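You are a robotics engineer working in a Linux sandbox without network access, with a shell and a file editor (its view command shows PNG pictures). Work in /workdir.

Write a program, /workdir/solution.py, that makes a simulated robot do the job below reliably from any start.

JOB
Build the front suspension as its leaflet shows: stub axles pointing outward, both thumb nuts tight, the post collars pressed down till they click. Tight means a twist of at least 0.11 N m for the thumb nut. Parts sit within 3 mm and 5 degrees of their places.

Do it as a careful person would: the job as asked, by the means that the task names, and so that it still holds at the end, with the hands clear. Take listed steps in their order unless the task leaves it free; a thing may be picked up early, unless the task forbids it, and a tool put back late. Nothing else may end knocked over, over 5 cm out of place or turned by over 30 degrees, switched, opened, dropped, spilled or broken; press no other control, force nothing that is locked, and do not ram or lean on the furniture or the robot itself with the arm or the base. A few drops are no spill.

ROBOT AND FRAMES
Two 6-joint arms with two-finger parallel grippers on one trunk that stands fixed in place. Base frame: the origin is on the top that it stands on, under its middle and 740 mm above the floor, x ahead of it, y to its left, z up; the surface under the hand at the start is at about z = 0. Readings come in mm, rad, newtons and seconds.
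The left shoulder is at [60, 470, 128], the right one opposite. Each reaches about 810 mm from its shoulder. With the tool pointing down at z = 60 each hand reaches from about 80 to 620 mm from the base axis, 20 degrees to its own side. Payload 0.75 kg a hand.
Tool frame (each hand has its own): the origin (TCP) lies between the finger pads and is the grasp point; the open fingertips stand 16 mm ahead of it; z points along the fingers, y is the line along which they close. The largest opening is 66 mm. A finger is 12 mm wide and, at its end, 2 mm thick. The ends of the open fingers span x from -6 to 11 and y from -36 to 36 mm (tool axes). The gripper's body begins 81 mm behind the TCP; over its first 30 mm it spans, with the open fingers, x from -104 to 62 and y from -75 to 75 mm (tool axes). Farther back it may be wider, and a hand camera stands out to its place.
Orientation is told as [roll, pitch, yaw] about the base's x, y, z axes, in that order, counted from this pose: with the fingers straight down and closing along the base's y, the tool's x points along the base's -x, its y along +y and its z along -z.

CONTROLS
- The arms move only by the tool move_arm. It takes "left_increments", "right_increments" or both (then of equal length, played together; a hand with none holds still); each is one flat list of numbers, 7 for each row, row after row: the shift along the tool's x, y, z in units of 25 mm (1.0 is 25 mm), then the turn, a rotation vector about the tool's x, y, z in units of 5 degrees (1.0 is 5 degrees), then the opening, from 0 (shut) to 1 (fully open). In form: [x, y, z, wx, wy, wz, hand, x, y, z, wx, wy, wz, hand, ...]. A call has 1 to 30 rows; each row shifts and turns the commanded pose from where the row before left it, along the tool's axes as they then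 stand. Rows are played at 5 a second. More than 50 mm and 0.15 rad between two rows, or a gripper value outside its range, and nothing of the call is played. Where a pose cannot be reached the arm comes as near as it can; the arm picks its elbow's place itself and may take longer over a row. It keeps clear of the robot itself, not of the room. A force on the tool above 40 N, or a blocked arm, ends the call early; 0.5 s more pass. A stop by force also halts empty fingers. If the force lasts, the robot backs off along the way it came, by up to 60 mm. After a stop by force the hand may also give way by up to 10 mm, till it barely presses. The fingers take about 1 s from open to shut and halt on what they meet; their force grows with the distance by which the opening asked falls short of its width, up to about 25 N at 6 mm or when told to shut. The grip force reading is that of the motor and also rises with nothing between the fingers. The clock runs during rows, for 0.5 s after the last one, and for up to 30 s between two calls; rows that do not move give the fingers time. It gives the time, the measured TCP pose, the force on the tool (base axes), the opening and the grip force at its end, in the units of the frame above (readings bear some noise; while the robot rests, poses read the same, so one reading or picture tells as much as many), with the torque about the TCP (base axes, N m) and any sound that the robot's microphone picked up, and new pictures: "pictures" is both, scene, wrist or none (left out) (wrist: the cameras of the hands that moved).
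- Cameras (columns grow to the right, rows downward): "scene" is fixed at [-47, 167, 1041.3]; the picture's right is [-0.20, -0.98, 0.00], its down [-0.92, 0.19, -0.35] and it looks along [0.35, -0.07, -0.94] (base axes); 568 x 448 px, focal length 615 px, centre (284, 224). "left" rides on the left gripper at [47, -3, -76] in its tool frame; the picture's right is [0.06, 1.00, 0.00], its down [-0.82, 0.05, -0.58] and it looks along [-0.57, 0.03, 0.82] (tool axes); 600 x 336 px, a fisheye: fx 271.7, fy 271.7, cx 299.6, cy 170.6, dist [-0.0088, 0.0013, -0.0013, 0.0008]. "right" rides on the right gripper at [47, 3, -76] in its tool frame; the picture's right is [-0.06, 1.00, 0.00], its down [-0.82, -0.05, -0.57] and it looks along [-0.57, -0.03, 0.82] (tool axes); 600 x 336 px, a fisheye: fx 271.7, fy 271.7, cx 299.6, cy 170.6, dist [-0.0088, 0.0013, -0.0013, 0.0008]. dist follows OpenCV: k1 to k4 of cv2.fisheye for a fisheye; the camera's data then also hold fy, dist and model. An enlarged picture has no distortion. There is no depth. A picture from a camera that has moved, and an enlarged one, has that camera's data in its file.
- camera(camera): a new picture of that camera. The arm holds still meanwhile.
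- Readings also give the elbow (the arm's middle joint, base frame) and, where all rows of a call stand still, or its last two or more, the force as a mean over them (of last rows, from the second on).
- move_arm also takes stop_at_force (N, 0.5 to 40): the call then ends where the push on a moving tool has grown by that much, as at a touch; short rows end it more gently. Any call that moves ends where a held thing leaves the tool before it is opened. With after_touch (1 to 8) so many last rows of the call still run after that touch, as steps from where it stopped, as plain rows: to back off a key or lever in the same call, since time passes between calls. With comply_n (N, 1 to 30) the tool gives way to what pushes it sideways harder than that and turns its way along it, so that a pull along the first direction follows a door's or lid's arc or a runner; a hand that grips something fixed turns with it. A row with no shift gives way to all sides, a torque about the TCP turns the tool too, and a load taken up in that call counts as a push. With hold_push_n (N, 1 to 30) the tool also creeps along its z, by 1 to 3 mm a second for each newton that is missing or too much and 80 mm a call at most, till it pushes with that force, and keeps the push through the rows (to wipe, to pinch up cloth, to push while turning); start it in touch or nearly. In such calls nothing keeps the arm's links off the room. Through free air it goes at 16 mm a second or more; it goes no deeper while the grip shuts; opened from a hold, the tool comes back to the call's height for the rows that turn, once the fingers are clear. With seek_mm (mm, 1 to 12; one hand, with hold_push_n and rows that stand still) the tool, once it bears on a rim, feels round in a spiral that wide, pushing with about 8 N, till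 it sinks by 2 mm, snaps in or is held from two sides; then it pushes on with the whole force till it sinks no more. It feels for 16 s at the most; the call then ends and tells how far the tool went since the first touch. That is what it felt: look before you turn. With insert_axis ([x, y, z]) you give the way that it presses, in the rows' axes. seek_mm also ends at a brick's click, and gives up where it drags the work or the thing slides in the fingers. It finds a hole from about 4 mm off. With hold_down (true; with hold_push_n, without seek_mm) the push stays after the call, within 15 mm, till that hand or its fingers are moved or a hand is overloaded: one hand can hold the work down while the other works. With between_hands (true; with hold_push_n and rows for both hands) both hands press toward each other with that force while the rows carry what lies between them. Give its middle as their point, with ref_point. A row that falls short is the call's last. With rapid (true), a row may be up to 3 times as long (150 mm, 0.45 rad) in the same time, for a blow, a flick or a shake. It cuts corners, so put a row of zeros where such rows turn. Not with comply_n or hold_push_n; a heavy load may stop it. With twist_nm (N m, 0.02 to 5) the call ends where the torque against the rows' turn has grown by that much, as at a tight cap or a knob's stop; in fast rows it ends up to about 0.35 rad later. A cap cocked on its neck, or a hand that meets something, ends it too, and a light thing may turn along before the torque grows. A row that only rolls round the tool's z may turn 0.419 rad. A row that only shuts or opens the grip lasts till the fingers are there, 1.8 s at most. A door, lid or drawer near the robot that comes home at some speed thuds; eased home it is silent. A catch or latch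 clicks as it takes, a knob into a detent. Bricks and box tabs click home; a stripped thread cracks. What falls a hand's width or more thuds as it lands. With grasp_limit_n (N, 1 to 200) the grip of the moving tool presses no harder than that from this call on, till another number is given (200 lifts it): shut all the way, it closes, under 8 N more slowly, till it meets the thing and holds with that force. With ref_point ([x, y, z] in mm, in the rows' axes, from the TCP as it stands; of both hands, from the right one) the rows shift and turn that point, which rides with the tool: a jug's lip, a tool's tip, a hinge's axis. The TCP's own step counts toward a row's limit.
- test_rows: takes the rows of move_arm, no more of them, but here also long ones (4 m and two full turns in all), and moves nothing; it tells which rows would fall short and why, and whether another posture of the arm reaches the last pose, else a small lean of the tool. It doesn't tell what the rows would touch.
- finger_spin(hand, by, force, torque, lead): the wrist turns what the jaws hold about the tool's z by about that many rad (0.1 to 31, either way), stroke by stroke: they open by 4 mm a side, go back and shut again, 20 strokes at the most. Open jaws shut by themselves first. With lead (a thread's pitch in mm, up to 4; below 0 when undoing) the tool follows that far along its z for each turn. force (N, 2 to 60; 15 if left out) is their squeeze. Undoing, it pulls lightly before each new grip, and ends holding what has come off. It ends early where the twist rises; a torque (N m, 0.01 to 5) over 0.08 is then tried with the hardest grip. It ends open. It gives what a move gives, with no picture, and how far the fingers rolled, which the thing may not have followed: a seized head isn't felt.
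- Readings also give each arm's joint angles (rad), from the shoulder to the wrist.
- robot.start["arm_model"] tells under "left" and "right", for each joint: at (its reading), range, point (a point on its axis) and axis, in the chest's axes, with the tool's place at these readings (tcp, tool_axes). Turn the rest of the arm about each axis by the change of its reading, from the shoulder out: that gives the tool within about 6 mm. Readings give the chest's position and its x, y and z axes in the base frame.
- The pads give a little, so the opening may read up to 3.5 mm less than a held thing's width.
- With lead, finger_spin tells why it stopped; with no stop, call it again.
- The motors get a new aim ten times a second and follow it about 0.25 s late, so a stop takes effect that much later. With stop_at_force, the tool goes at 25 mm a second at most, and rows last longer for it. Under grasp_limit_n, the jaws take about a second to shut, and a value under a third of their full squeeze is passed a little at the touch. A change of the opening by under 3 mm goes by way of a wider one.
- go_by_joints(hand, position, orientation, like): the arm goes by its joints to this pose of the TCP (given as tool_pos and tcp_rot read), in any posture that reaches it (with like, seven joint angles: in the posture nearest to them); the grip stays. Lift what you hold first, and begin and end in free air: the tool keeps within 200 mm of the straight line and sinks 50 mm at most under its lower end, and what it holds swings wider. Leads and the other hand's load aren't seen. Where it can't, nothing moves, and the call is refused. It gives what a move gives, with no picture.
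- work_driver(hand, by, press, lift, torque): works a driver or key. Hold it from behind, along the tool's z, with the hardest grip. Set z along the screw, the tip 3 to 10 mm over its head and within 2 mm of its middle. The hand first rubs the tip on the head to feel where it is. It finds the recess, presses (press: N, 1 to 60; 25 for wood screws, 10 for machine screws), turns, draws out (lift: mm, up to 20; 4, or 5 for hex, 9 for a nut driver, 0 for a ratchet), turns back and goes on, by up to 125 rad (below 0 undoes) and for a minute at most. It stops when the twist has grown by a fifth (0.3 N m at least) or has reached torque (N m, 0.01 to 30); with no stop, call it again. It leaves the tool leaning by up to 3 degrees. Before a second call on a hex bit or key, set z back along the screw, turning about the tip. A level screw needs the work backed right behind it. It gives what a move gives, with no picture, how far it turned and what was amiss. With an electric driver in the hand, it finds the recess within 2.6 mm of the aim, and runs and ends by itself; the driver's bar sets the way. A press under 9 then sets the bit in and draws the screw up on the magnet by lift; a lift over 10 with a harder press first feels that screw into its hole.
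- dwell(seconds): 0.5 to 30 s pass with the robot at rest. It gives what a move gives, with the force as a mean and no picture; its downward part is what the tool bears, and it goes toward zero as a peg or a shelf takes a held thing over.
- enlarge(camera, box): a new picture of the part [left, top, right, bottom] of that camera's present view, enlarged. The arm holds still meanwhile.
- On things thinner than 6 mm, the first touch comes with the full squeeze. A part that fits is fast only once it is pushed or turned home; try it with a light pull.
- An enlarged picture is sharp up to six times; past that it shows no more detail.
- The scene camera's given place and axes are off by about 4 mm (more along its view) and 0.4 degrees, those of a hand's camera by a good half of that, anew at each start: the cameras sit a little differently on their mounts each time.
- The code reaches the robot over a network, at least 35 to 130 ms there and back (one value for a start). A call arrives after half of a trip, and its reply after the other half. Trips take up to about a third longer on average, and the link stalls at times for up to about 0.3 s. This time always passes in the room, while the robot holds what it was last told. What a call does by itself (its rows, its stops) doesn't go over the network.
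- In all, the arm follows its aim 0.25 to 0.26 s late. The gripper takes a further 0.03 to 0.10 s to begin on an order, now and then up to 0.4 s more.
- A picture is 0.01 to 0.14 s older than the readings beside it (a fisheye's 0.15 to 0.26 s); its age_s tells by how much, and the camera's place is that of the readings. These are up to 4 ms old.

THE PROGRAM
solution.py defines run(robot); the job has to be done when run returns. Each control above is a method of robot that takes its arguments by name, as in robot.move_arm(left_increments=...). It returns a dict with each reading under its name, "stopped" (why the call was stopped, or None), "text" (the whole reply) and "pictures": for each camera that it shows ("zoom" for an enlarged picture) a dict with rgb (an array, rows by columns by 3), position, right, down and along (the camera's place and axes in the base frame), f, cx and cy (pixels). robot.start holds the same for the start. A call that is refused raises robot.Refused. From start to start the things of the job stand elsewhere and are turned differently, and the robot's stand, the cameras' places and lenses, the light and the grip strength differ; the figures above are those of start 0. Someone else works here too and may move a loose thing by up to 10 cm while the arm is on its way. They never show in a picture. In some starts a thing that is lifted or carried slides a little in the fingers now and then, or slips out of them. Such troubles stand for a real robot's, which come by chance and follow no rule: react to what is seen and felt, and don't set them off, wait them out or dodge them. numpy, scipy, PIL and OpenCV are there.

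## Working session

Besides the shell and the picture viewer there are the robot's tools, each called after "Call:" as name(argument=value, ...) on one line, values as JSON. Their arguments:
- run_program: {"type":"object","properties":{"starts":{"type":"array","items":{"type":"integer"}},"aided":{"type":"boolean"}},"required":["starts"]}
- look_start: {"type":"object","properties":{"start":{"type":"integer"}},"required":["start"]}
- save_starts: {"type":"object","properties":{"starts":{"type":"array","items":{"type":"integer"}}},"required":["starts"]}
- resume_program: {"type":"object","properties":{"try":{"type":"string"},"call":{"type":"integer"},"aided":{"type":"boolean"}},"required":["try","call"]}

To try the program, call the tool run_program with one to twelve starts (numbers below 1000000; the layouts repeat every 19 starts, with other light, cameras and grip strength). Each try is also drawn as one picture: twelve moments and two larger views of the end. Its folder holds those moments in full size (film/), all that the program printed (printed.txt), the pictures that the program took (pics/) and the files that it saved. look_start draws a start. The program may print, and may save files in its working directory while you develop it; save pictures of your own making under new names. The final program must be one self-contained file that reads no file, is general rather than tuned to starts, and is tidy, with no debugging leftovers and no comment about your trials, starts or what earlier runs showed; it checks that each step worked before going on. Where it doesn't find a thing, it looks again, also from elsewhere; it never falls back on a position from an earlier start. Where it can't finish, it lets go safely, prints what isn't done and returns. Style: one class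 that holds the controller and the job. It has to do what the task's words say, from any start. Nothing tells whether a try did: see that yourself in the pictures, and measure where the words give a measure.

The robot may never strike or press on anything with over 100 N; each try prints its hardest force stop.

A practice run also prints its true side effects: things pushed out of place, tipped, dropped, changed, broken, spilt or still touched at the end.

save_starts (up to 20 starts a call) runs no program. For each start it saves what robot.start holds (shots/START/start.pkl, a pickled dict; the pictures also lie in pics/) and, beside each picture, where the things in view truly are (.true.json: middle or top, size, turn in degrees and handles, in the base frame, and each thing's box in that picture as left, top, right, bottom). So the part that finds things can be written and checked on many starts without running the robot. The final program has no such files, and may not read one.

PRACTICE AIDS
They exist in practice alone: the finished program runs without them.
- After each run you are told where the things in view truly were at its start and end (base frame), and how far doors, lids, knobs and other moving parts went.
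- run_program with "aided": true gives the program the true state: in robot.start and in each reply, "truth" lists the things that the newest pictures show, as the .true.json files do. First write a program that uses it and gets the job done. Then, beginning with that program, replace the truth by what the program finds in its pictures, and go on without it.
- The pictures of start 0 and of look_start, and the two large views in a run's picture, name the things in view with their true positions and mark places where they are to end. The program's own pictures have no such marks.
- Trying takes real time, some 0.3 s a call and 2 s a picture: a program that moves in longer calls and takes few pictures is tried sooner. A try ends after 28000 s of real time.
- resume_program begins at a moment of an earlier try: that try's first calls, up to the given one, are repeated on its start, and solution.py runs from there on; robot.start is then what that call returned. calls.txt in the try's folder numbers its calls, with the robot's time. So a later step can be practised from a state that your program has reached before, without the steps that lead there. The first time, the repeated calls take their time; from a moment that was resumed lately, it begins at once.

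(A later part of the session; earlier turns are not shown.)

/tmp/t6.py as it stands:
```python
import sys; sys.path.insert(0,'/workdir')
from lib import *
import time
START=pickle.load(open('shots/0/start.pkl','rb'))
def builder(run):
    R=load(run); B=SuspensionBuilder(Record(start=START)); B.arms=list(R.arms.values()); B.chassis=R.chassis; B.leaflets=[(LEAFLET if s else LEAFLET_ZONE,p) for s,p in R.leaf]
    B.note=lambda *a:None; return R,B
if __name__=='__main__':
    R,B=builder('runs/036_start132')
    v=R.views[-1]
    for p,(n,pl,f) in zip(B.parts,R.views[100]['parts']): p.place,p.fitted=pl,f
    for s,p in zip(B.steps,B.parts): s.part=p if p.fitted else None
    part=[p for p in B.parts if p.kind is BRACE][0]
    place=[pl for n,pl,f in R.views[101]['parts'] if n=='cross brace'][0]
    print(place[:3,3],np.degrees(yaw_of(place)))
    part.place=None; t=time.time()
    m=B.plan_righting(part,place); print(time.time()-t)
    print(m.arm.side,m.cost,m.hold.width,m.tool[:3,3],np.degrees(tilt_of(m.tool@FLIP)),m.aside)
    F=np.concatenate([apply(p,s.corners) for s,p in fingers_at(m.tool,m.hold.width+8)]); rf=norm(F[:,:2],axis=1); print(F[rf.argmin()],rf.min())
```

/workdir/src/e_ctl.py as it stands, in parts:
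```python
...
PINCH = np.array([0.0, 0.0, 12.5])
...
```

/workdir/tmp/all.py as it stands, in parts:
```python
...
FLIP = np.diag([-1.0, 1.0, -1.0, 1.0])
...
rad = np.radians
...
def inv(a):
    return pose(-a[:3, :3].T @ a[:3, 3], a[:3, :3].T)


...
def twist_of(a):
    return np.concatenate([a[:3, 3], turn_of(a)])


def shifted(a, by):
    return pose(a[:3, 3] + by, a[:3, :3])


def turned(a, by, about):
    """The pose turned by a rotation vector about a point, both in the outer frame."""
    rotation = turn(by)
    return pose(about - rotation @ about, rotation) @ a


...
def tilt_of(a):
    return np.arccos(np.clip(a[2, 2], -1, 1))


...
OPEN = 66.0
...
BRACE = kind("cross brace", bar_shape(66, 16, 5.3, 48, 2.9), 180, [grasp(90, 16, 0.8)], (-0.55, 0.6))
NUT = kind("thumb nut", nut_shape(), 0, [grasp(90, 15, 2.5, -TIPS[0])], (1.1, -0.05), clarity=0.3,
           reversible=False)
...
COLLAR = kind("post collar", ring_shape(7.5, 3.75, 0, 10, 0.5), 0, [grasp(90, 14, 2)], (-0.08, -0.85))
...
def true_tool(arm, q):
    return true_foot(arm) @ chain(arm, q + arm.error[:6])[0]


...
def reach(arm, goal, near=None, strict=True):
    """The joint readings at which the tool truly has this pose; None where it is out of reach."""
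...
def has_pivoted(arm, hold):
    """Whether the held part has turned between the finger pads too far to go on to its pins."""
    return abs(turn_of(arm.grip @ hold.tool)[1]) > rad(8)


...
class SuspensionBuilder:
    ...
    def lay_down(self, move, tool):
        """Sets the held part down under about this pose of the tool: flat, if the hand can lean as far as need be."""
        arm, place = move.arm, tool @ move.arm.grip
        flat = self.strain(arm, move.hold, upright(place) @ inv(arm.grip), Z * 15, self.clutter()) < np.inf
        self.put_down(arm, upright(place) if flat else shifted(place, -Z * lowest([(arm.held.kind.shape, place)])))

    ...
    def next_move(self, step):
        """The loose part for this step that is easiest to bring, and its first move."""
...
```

```bash
cd /workdir && cat src/g_rescue.py; sed -n 1,260p src/e_ctl.py
```

```text
    # ------------------------------------------------------------ getting back a part that fell

    def gaps(self, points):
        """The distances of the points from the table and from all that stands on it; below zero inside."""
        shapes = self.fixtures(np.eye(4)) + [(part.kind.shape, part.place) for part in self.loose()]
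        middle, radius = points.mean(0), norm(points - points.mean(0), axis=1).max()
        gaps = [distance(shape, place, points) for shape, place in shapes
                if norm(apply(place, shape.middle) - middle) < shape.radius + radius + 5]
        return np.min([points[:, 2], *gaps], axis=0)

    def locate(self, kind, target):
        """Looks at a spot from several sides; gives the place of a part that lies near it in any attitude, or None."""
        sides = [(0, (20, 10, 30)), (1.2, (-5, 5, -15, 15)), (-1.2, (-5, 5, -15, 15)), (0, (-15, -5, 0))]
        tours = [(arm, [q for side in sides if (q := self.overlook(arm, target, 300, *side)) is not None])
                 for arm in self.arms]
        arm, tour = max(tours, key=lambda item: len(item[1]) - norm(item[0].points[1] - target) / 1000)
        if len(tour) < 2:
            return None
        self.activate(arm)
        views = []
        for q in tour:
            self.travel(arm, q, rest=3, width=OPEN)
            views.append(self.look(arm, frame=SURVEY_FRAME))
        return self.make_out(kind, target, views)

    def make_out(self, kind, target, views):
        """The place near the target at which a part that rests on something best explains these pictures, or None."""
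        known = [(CHASSIS, self.chassis)]
        known += [(part.kind.shape, part.place) for part in self.parts if part.place is not None]
        for view in views:
            view.camera = self.camera_of(view)
            view.known, screens = (view.fingers + [(shape, inv(view.camera) @ place) for shape, place in shapes]
                                   for shapes in (known, self.furniture()))
            single_out(view, kind, screens)
        best = max(kind.clarity, 0.35), None
        for first in range(len(views[:3])):
            for quality, place in tumbled(views[first:] + views[:first], kind, target, 120):
                points = apply(place, kind.shape.cloud)
                if quality > best[0] and abs(self.gaps(points).min()) < 3.5 and hue_share(views, points) > 0.4 \
                        and not any(overlap(kind, place, part) for part in self.parts if part.place is not None):
                    best = quality, place
            self.note('located', kind.name, first, best[0], None if best[1] is None else (apply(best[1], kind.shape.middle), round(np.degrees(tilt_of(best[1])))))
            if best[0] > 0.55:
                break
        return best[1]

    def ways_out(self, points, radii=(18, 36, 60)):
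        """Shifts that raise a part with these points, at once or after a step aside, with costs for grazing."""
        ways = []
        for lift, aside in product((5, 14), np.vstack([[0, 0], *(circle(radius, count=8) for radius in radii)])):
            way = np.array([[0, 0, 3], [0, 0, lift], [*aside, lift], [*aside, 100]])
            shifts = np.concatenate([np.linspace(a, b, int(norm(b - a) / 4) + 2) for a, b in zip(way, way[1:])])
            gaps = self.gaps(np.concatenate([points + shift for shift in shifts])).reshape(len(shifts), -1).min(1)
            ways.append((np.maximum(0, np.minimum(shifts[:, 2] - 3, 4) - gaps).sum() / 3 + norm(aside) / 30, way[2:]))
        return sorted(ways, key=lambda way: way[0])

    def open_way(self, ways, tool, width, clutter):
        """The cost and the step aside of the first of these ways out that has room for the hand; else None."""
        for cost, (aside, up) in ways:
            shifts = [aside / 2, *np.linspace(aside, up, 6)]
            if all(self.room(shifted(tool, by), width, clutter) > 0.8 for by in shifts):
                return cost, aside
        return None

    def step_aside(self, arm, tool, aside):
        """Raises the held part a little and moves it out from under what overhangs it."""
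        for shift in (aside * Z, aside):
            self.guide(arm, shifted(tool, shift), speed=6, rest=1, free=False)

    def plan_righting(self, part, place):
        """A pinch that takes a part from where it fell, and the place at which it can then be set most upright."""
        clutter, exits = self.clutter(), self.ways_out(apply(place, part.kind.shape.cloud[::2]))[:8]
        moves = []
        for hold in pinches_of(part.kind, place):
            tool, width = place @ hold.tool, hold.width + hold.slack
            fingers = np.concatenate([apply(at, shape.corners) for shape, at in fingers_at(tool, width)])
            if fingers[:, 2].min() < 0.2 or self.gaps(fingers).min() < 0.2:
                continue
            near = np.r_[clutter, apply(place, hold.rest)]
            cost, arm = min(((self.strain(arm, hold, tool, hold.clear, near), arm) for arm in self.arms),
                            key=lambda item: item[0])
            way_in = [hold.clear / 3, hold.clear * 2 / 3] + [hold.clear + Z * rise for rise in (0, 15, 30, 50)]
            if cost == np.inf or any(self.room(shifted(tool, by), width, near) < 0.8 for by in way_in):
                continue
            tried = sum(norm(turn_of(inv(failed) @ tool)) < 0.4 and norm((failed - tool)[:3, 3]) < 12
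                        for failed in part.failures)
            if way := self.open_way(exits, tool, hold.width, clutter):
                layings = layings_of(hold)
                moves.append(Record(arm=arm, hold=hold, tool=tool, layings=layings, aside=way[1],
                                    cost=cost / 2 + hold.cost + way[0] + 3 * tried + layings[0][0]))
        for move in sorted(moves, key=lambda move: move.cost)[:5]:
            move.stop = self.plan_laying(move, clutter)
            if move.stop is not None:
                return move
        return None

    def plan_laying(self, move, clutter):
        """The tool's pose for setting a pinched part down on bare table, where a hand can lean either way."""
        arm, hold = move.arm, move.hold
        spots = sorted(SPOTS, key=lambda spot: abs(norm((spot - arm.points[1])[:2]) - 400) / 4
                       - min(self.freedom(spot, clutter), hold.kind.radius + 60))
        choices = []
        for (cost, laying), spot, yaw in product(move.layings[:3], spots[:12:3], rad(np.arange(0, 360, 30))):
            tool = pose(yaw=yaw) @ laying
            tool = shifted(tool, (spot - apply(tool @ inv(hold.tool), hold.kind.shape.middle)) * [1, 1, 0])
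            cost += self.strain(arm, hold, tool, Z * 20, clutter) / 2
            if cost < np.inf and tipped(hold.kind, tool @ inv(hold.tool)) > rad(70):
                cost += min(9, self.strain(arm, hold, hand_pose(spot + Z * 16, yaw, PITCHES[0]), Z * 20, clutter)) / 2
            choices.append((cost, tool))
        cost, tool = min(choices, key=lambda choice: choice[0])
        return tool if cost < np.inf else None

    def set_right(self, part, move):
        """Lifts a part from where it fell and sets it down as planned; gives the spot where it then lies."""
        arm, hold = move.arm, move.hold
        self.activate(arm)
        part.failures.append(move.tool)
        with suppress(LookupError):
            self.travel(arm, reach(arm, shifted(move.tool, hold.clear), strict=False), rest=3,
                        width=hold.width + hold.slack, heights=(65, 115, 170))
            self.seize(arm, part, hold)
            self.step_aside(arm, move.tool, move.aside)
            self.glide(arm, self.raised(arm, arm.q, 100), speed=12, rest=2)
            self.put_down(arm, move.stop @ inv(hold.tool))
            return apply(move.stop, TIPS)
        spot = true_tool(arm, arm.q)[:3, 3]
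        self.note('righting failed', spot)
        self.let_go(arm, 110)
        return spot

    def seek(self, part, spot):
        """The place of a lost part: near the spot, else upright anywhere, else fallen ever farther off."""
        part.place = None
        grid = sorted(product((110, 270, 430), range(-340, 440, 155)), key=lambda xy: norm(spot[:2] - xy))
        for count, xy in enumerate([spot[:2], *grid]):
            place = self.locate(part.kind, np.array([*xy, 15.0]))
            if place is None and count == 4:
                self.survey([part.kind], spot)
                place, part.place = part.place, None
            if place is not None:
                return place
        raise RuntimeError(f"the {part.kind.name} was not found")

    def recover(self, part, step, spot):
        """Searches outward from a spot for a part that fell, and stands it upright where it can be picked."""
        kind = part.kind
        for _ in range(8):
            place = self.seek(part, spot)
            if tipped(kind, place) < rad(25 if kind is SPRING else 5) and abs(lowest([(kind.shape, place)])) < 2.5:
                middle = kind.shape.middle * [1, 1, 0]
                part.place = upright(pose(apply(place, kind.shape.middle), place[:3, :3]) @ pose(-middle))
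                part.clear = False
                if self.plan(part, step):
                    return
                part.place = None
            move = self.plan_righting(part, place)
            self.note('righting', move and (move.arm.side, round(move.cost, 1), round(move.hold.width, 1), round(np.degrees(tilt_of(move.tool @ FLIP))), round(np.degrees(tipped(part.kind, move.stop @ inv(move.hold.tool)))), move.stop[:3, 3], move.aside))
            if move is None:
                break
            part.place = place
            spot = self.set_right(part, move)
        part.place = None
        raise RuntimeError(f"the {kind.name} lies where or how it cannot be picked")

# ---------------------------------------------------------------- the controller and the job

LEANS = (0, 8, 16, 25, 35, 42)
SURVEY_FRAME = (180, 0, 420, 240)
LEAFLET_SIDES = (0, -635)
SPOTS = [np.array([x, y, 0.0]) for x, y in product(range(130, 420, 20), range(-300, 301, 20))]
THREAD = 4.5
STROKE = 2.1
SNUG, TIGHT, FIRM = 0.08, 0.12, 0.14
PRESS = 4e-5
PINCH = np.array([0.0, 0.0, 12.5])
PIVOTS = rad([0, -12, 12, -24, 24])
SWING = rad(45)
STANDING = spread(20, 20, 0.8, 0.3, 0.3, 20)


class SuspensionBuilder:
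    """Calibrates both arms on the chassis, finds the parts and fits them in the leaflet's order."""

    def __init__(self, robot):
        self.robot = robot
        self.arms = [arm_of(robot.start, side) for side in ("left", "right")]
        self.reply = robot.start
        self.chassis = None
        self.leaflets = []
        self.strays = np.zeros((0, 3))
        self.latched = False
        self.left_undone = []
        self.sightings = []
        self.covariance = np.diag(UNKNOWN_SIGMA ** 2)
        self.steps = leaflet_steps()
        self.parts = [Record(kind=step.kind, place=None, fitted=False, quality=0.0, failures=[], clear=False)
                      for step in self.steps]
        self.active = None

    # ------------------------------------------------------------ moving

    def listen(self, reply):
        """Keeps whether the last catch that was heard took or let go."""
        for line in re.findall("^heard.*", reply["text"], re.MULTILINE):
            for sound in re.findall("snap|click|pop", line):
                self.latched = sound != "pop"
        return reply

    def call(self, control, **arguments):
        self.reply = self.listen(getattr(self.robot, control)(**arguments))
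        for arm in self.arms:
            angles = np.array(self.reply[arm.side + "_joint angles"])[JOINTS]
            q = solve(arm, tool_pose(self.reply, arm.side), angles)
            arm.q = q if q is not None and np.abs(q - angles).max() < 0.05 else angles
            arm.width = self.reply[arm.side + "_grip_width"]
        return self.reply

    def anchor(self, arm):
        """Makes the arm's present pose its command, from which the next rows count."""
        arm.command, arm.aim = arm.q.copy(), chain(arm, arm.q)[0]
        position, orientation, like = (self.reply[f"{arm.side}_{name}"]
                                       for name in ("tool_pos", "tcp_rot", "joint angles"))
        with suppress(self.robot.Refused):
            self.call("go_by_joints", hand=arm.side, position=position, orientation=orientation, like=like)

    def play(self, arm, commands, **options):
        """Plays one row for each set of joint angles; gives the reason if they were not all played as given."""
        for first in range(0, len(commands), 30):
            rows = []
            for arm.command in commands[first:first + 30]:
                aim = chain(arm, arm.command)[0]
                step = twist_of(inv(arm.aim) @ aim)
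                rows += [*step[:3] / 25, *step[3:] / rad(5), arm.opening]
                arm.aim = aim
            reply = self.call("move_arm", **{arm.side + "_increments": [round(float(v), 7) for v in rows]}, **options)
            stop = reply["stopped"] or "out of reach" * ("out of reach" in reply["text"])
            if stop:
                self.anchor(arm)
            if arm.held and (arm.width < 2.5 or "left the tool" in stop):
                raise LookupError(f"the {arm.held.kind.name} slipped out of the hand")
            if stop:
                return stop
        return ""

    def glide(self, arm, waypoints, speed=40.0, rest=0, free=True, **options):
        """Leads the joints through the waypoints, each command ahead by its joint's friction.

        Where the arm comes to rest in free air, it learns that friction.
        """
        way = np.array([arm.q, *(waypoints or [arm.q])])
        steps = [twist_of(inv(chain(arm, a)[0]) @ chain(arm, b)[0]) for a, b in zip(way, way[1:])]
        lengths = [max(norm(step[:3]) / speed, norm(step[3:]) / 0.125, np.abs(b - a).max() / 0.125, 1e-3)
                   for step, a, b in zip(steps, way, way[1:])]
        marks = np.r_[0, np.cumsum(lengths)]
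        count = int(np.ceil(marks[-1] + 1))
        pace = np.r_[0.5, np.ones(count - 2), 0.5]
        path = np.array([np.interp(np.cumsum(pace) / pace.sum() * marks[-1], marks, column) for column in way.T]).T
        commands, lag, before = [], arm.q - arm.command, arm.q
        for q in path:
            lag = np.clip(lag - 4 * (q - before), *arm.band)
            commands.append(q - lag)
            before = q
        stop = self.play(arm, self.split(arm, commands) + commands[-1:] * rest, **options)
        if rest and free and not stop:
            at_edge = np.abs(arm.band - lag) < 1e-9
            arm.band += np.clip(arm.q - path[-1], -0.01, 0.01) * (0.25 + 0.35 * at_edge) * at_edge.any(0)
            arm.band[1] = np.maximum(arm.band[1], arm.band[0] + 0.002)
        return stop

    def guide(self, arm, goal, **options):
        """Leads the tool along a straight line to its true pose."""
        start, way, q = true_tool(arm, arm.q), [], arm.q
        miss = miss_of(goal, start)
        for share in np.linspace(0, 1, int(norm(miss[:3]) / 12) + 2)[1:]:
            tool = pose(start[:3, 3] + share * miss[:3], turn(share * miss[3:]) @ start[:3, :3])
            way.append(q := reach(arm, tool, q, strict=False))
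        return self.glide(arm, way, **options)

    def steer(self, arm, goal, points, across, along, tries=5, free=True):
        """Corrects the tool's pose by the readings till these points of its frame are that near to their places.

        What it learns of the joints' friction on the way is kept only in free air.
        """
        band = arm.band.copy()
        for attempt in range(tries + 1):
            miss = apply(goal, points) - apply(true_tool(arm, arm.q), points)
            there = norm(miss[:, :2], axis=1).max() < across and abs(miss[:, 2].mean()) < along
            if there or attempt == tries or self.guide(arm, goal, speed=8, rest=2):
                break
        arm.band = arm.band if free else band
        return there

    def split(self, arm, commands):
        """The commands, with more between those that lie too far apart for one row."""
        out, before = [], arm.command
        for command in commands:
            step = twist_of(inv(chain(arm, before)[0]) @ chain(arm, command)[0])
            count = int(max(norm(step[:3]) / 48, norm(step[3:]) / 0.145)) + 1
            out += list(np.linspace(before, command, count + 1)[1:])
            before = command
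        return out

    def set_opening(self, arm, width):
        arm.opening = float(np.clip(width / OPEN, 0, 1))
        self.play(arm, [arm.command])

    def ease(self, arm):
        """Sets the commands amid the joints' friction, so that the arm stays put while its hand rolls."""
        self.play(arm, [np.r_[(arm.q - arm.band.mean(0))[:5], arm.command[5]]] * 2)

    def roll(self, arm, angle, pace, **options):
        """Turns the last joint alone to this angle, clockwise from behind; tells whether a rising twist stopped it."""
        goal = np.r_[arm.command[:5], arm.sense * angle]
        count = int(np.ceil(abs(goal[5] - arm.command[5]) / pace))
        return "torque" in self.play(arm, list(np.linspace(arm.command, goal, count + 1)[1:]), **options)

    # ------------------------------------------------------------ keeping clear

    def furniture(self):
        return [(TRUNK, np.eye(4))] + [(FOOT, pose(arm.points[1] * [1, 1, 0])) for arm in self.arms] + self.leaflets

    def clutter(self, skip=None):
        """Points on the chassis and on the parts that lie about."""
        clouds = [apply(part.place, part.kind.shape.cloud) for part in self.parts
                  if part is not skip and part.place is not None and all(part is not arm.held for arm in self.arms)]
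        if self.chassis is not None:
            clouds.append(apply(self.chassis, CHASSIS.cloud))
        return np.concatenate(clouds + [np.zeros((1, 3))])

    def room(self, tool, width, clutter, load=()):
        """The least distance of the hand and its load from the clutter, the furniture and the walls."""
        shapes = [(PALM, tool), *fingers_at(tool, width), *load]
        least = 50.0
        for shape, place in shapes:
            near = clutter[norm(clutter - apply(place, shape.middle), axis=1) < shape.radius + 20]
            if len(near):
                least = min(least, distance(shape, place, near).min())
        palm = apply(tool, PALM.point)
        least = min(least, self.arms[0].points[1, 1] + FOOT_RADIUS - np.abs(palm[:, 1]).max(), palm[:, 2].min() - 5)
        hand = np.concatenate([palm] + [apply(place, shape.corners) for shape, place in shapes[1:3]])
        for shape, place in self.furniture():
            least = min(least, distance(shape, place, hand).min())
        return least

    def load_of(self, arm, tool):
        return [(arm.held.kind.shape, tool @ arm.grip)] if arm.held else []

    def raised(self, arm, q, height):
        """Waypoints from q straight up, or up and toward mid reach, till hand and load are above this height."""
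        q = np.r_[q[:5], np.clip(q[5], *arm.limits[5] + [0.02, -0.02])]
        tool = true_tool(arm, q)
        inward = (arm.points[1] - tool[:3, 3]) * [1, 1, 0]
        inward = unit(inward) * np.sign(norm(inward) - 400)
        way, pull = [], 0
        rise = max(0.0, height - lowest(fingers_at(tool, arm.width) + self.load_of(arm, tool)))
        for up in np.linspace(0, rise, int(np.ceil(rise / 25)) + 1)[1:]:
            while (found := reach(arm, shifted(tool, Z * up + inward * pull), q)) is None and pull < 150:
                pull += 4
            if found is not None:
                way.append(q := found)
        return way

    def plan_way(self, arm, goal, heights, bend):
        """The lowest clear way to the joint angles, else the roomiest, and how much room it lacks.

        A bend of 1 turns the waist before the other joints, one of -1 after them.
        """
        clutter, width = self.clutter(), max(arm.width, arm.opening * OPEN)

        def room_at(q):
            tool = true_tool(arm, q)
            return min(self.room(tool, width, clutter, self.load_of(arm, tool)), tool[2, 3] - 8)

        ways = []
        near = norm((true_tool(arm, goal) - true_tool(arm, arm.q))[:2, 3]) < 30
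        for height in [height for height in heights if near or height > 60]:
            up, down = self.raised(arm, arm.q, height), self.raised(arm, goal, height)
            a, b = ([arm.q] + up)[-1], ([goal] + down)[-1]
            corner = (a + b + bend * (b - a) * [1, -1, -1, -1, -1, -1]) / 2
            count = int(np.abs(b - a) @ [10, 10, 10, 4, 4, 2.5] * (1 + abs(bend))) + 2
            least = min(room_at(q) for q in np.r_[np.linspace(a, corner, count), np.linspace(corner, b, count)[1:]])
            ways.append((up + [corner] + down[::-1] + [goal], 14 - least))
            if least >= min(14, room_at(arm.q) + 3 * len(up) - 0.5, room_at(goal) + 3 * len(down) - 0.5):
                return ways[-1][0], 0
        return min(ways, key=lambda way: way[1])

    def travel(self, arm, goal, rest=0, width=None, heights=(-100, 30, 65, 115, 170, 230)):
        """Goes to the joint angles by the lowest way that is clear, or by the highest if that one is stopped."""
        arm.opening = arm.opening if width is None else width / OPEN
        way, lack = self.plan_way(arm, goal, heights, 0)
        for bend in (1, -1):
            if lack > 4 and (other := self.plan_way(arm, goal, heights, bend))[1] < lack - 4:
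                way, lack = other
        stop = self.glide(arm, way, rest=rest)
        short = norm((true_tool(arm, goal) - true_tool(arm, arm.q))[:3, 3])
        if ("force" in stop or stop and short > 60) and len(heights) > 1:
            self.travel(arm, goal, rest, heights=heights[-1:])

    def activate(self, arm):
        """Clears the table's middle for this arm."""
        if arm is not self.active:
            self.park(self.arms[arm is self.arms[0]])
            self.active = arm

    def park(self, arm):
        side = np.sign(arm.points[1, 1])
        self.travel(arm, reach(arm, hand_pose((340, 390 * side, 200), side * -0.3)))

    # ------------------------------------------------------------ seeing

    def look(self, arm, points=None, frame=None):
        """An enlarged picture of the points, or of a square of the camera's view, with the arm at rest."""
        focal, centre, size = arm.lens
        self.call("dwell", seconds=0.5)
        if frame is None:
            local = apply(inv(true_tool(arm, arm.q) @ true_mount(arm)), points)
            off = np.arctan2(norm(local[:, :2], axis=1), local[:, 2])
            pixels = centre + focal * unit(local[:, :2]) * off[:, None]
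            side = np.clip(np.ptp(pixels, axis=0).max() + 12, 70, 300)
            corner = np.clip((pixels.min(0) + pixels.max(0) - side) / 2, 0, np.array(size) - side)
            frame = (*corner, *corner + side)
        reply = self.listen(self.robot.enlarge(camera=arm.side, box=[int(v) for v in frame]))
        view = view_of(reply["pictures"]["zoom"])
        view.arm, view.q = arm, arm.q.copy()
```

```bash
cd /workdir && export OMP_NUM_THREADS=1 && cat > /tmp/t9.py <<'EOF'
import sys; sys.path.insert(0,'/workdir'); sys.path.insert(0,'/tmp')
from t6 import *
for run in ['runs/036_start132','runs/036_start133','runs/036_start135']:
    R,B=builder(run)
    # first view at which all parts are known
    k=next(k for k,v in enumerate(R.views) if 'parts' in v and all(pl is not None for n,pl,f in v['parts']))
    for kind in (NUT,COLLAR,BRACE):
      for pv in (11,-20):
        for p,(n,pl,f) in zip(B.parts,R.views[k]['parts']): p.place,p.fitted=pl.copy(),f
        step=next(s for s in B.steps if s.kind is kind)
        part,move=B.next_move(step)
        arm=move.arm; log=[]
        def play(arm,commands,**o):
            for q in commands:
                arm.command=q; arm.q=q.copy(); t=true_tool(arm,q)
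                arm.width=max(arm.opening*OPEN,move.hold.width if arm.held else 0)
            log.append((np.round(t[:3,3]).astype(int).tolist(),round(np.degrees(tilt_of(t@FLIP)))))
            return ''
        for a in B.arms: a.band=np.zeros((2,6))+[[-1e-5],[1e-5]]
        B.play=play; B.sight_grip=lambda arm:None; B.reply={'left_gripper_force':0,'right_gripper_force':0}
        before=part.place.copy()
        arm.held=part; arm.grip=turned(inv(move.hold.tool),Y*rad(pv),PINCH); arm.opening=0; arm.width=move.hold.width
        arm.q=arm.command=reach(arm,shifted(move.tool,Z*25))
        print(run[-3:],kind.name,pv,has_pivoted(arm,move.hold),end=' ')
        B.lay_down(move,move.tool)
        print(np.round(twist_of(inv(before)@part.place)*[1,1,1,57,57,57],1),arm.held,log[:3])
EOF
python /tmp/t9.py
```

```text
132 thumb nut 11 True [-0.8  0.4  0.   0.   0.   0.1] None [([163, -146, 33], 11), ([163, -146, 17], 11), ([164, -145, 18], 11)]
132 thumb nut -20 True [2.3 0.3 0.  0.  0.  0.1] None [([173, -146, 33], 20), ([173, -146, 17], 20), ([174, -146, 17], 20)]
132 post collar 11 True [-1.  -0.4  0.   0.   0.  -0. ] None [([100, 60, 34], 0), ([100, 60, 18], 0), ([101, 59, 18], 0)]
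132 post collar -20 True [ 2.1 -0.4  0.   0.   0.   0. ] None [([100, 60, 36], 0), ([100, 60, 20], 0), ([101, 59, 21], 0)]
132 cross brace 11 True [-0.5  0.4  0.   0.   0.   0.1] None [([53, -155, 32], 11), ([53, -154, 16], 11), ([53, -153, 16], 11)]
132 cross brace -20 True [1.9 0.3 0.  0.  0.  0.1] None [([61, -151, 31], 20), ([61, -151, 15], 20), ([62, -150, 15], 20)]
133 thumb nut 11 True [-0.7 -0.2  0.   0.   0.  -0.1] None [([309, 259, 33], 11), ([310, 258, 17], 11), ([311, 258, 18], 11)]
133 thumb nut -20 True [ 2.4 -0.2  0.   0.   0.  -0.1] None [([319, 258, 33], 20), ([319, 258, 17], 20), ([320, 258, 17], 20)]
133 post collar 11 True [-0.6 -0.3  0.   0.   0.  -0.1] None [([236, 132, 33], 11), ([237, 132, 17], 11), ([237, 132, 18], 11)]
133 post collar -20 True [ 2.2 -0.4  0.   0.   0.   0. ] None [([240, 132, 36], 0), ([240, 132, 20], 0), ([241, 132, 21], 0)]
133 cross brace 11 True [-0.2  0.1  0.   0.   0.  -0. ] None [([387, 2, 32], 11), ([387, 2, 16], 11), ([388, 1, 17], 11)]
133 cross brace -20 True [ 2.  -0.2  0.   0.   0.   0. ] None [([390, 0, 44], 0), ([390, 0, 28], 0), ([391, 0, 28], 0)]
135 thumb nut 11 True [-0.8 -0.3  0.   0.   0.  -0.1] None [([210, 259, 33], 11), ([210, 258, 17], 11), ([211, 258, 18], 11)]
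135 thumb nut -20 True [ 2.4 -0.2  0.   0.   0.  -0.1] None [([220, 259, 33], 20), ([220, 258, 17], 20), ([221, 258, 17], 20)]
135 post collar 11 True [-0.7 -0.4  0.   0.   0.  -0.1] None [([189, 182, 33], 11), ([189, 181, 17], 11), ([189, 181, 17], 11)]
135 post collar -20 True [ 2.2 -0.4  0.   0.   0.  -0. ] None [([192, 182, 36], 0), ([192, 181, 20], 0), ([193, 181, 20], 0)]
135 cross brace 11 True [-0.8 -0.5  0.   0.   0.   0.1] None [([456, -211, 32], 11), ([457, -211, 16], 11), ([458, -211, 16], 11)]
135 cross brace -20 True [ 1.5 -0.7  0.   0.   0.   0. ] None [([457, -202, 31], 20), ([458, -202, 15], 20), ([458, -202, 16], 20)]
```

```bash
cd /workdir && cp solution.py old/solution_038.py && rm -rf old/src_038 && cp -r src old/src_038 && grep -c "note\|dbg" solution.py; tail -25 solution.py
```

```text
0
        """Lays down what a hand still holds and takes both arms out of the way."""
        for arm in self.arms:
            self.anchor(arm)
            with suppress(LookupError, self.robot.Refused):
                if arm.held:
                    self.put_down(arm, upright(arm.held.place))
            arm.held = None
            with suppress(self.robot.Refused):
                self.park(arm)

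    def build(self):
        """Does the job; whatever stops it, the hands let go and what is left is told."""
        try:
            self.prepare()
            self.assemble()
        except Exception as trouble:
            self.left_undone.append(str(trouble))
        self.withdraw()
        if missing := [step.kind.name for step in self.steps if step.part is None]:
            self.left_undone.append("still to be fitted: " + ", ".join(missing))
        print("Not done: " + "; ".join(self.left_undone) if self.left_undone else "The front suspension is built.")


def run(robot):
    SuspensionBuilder(robot).build()
```

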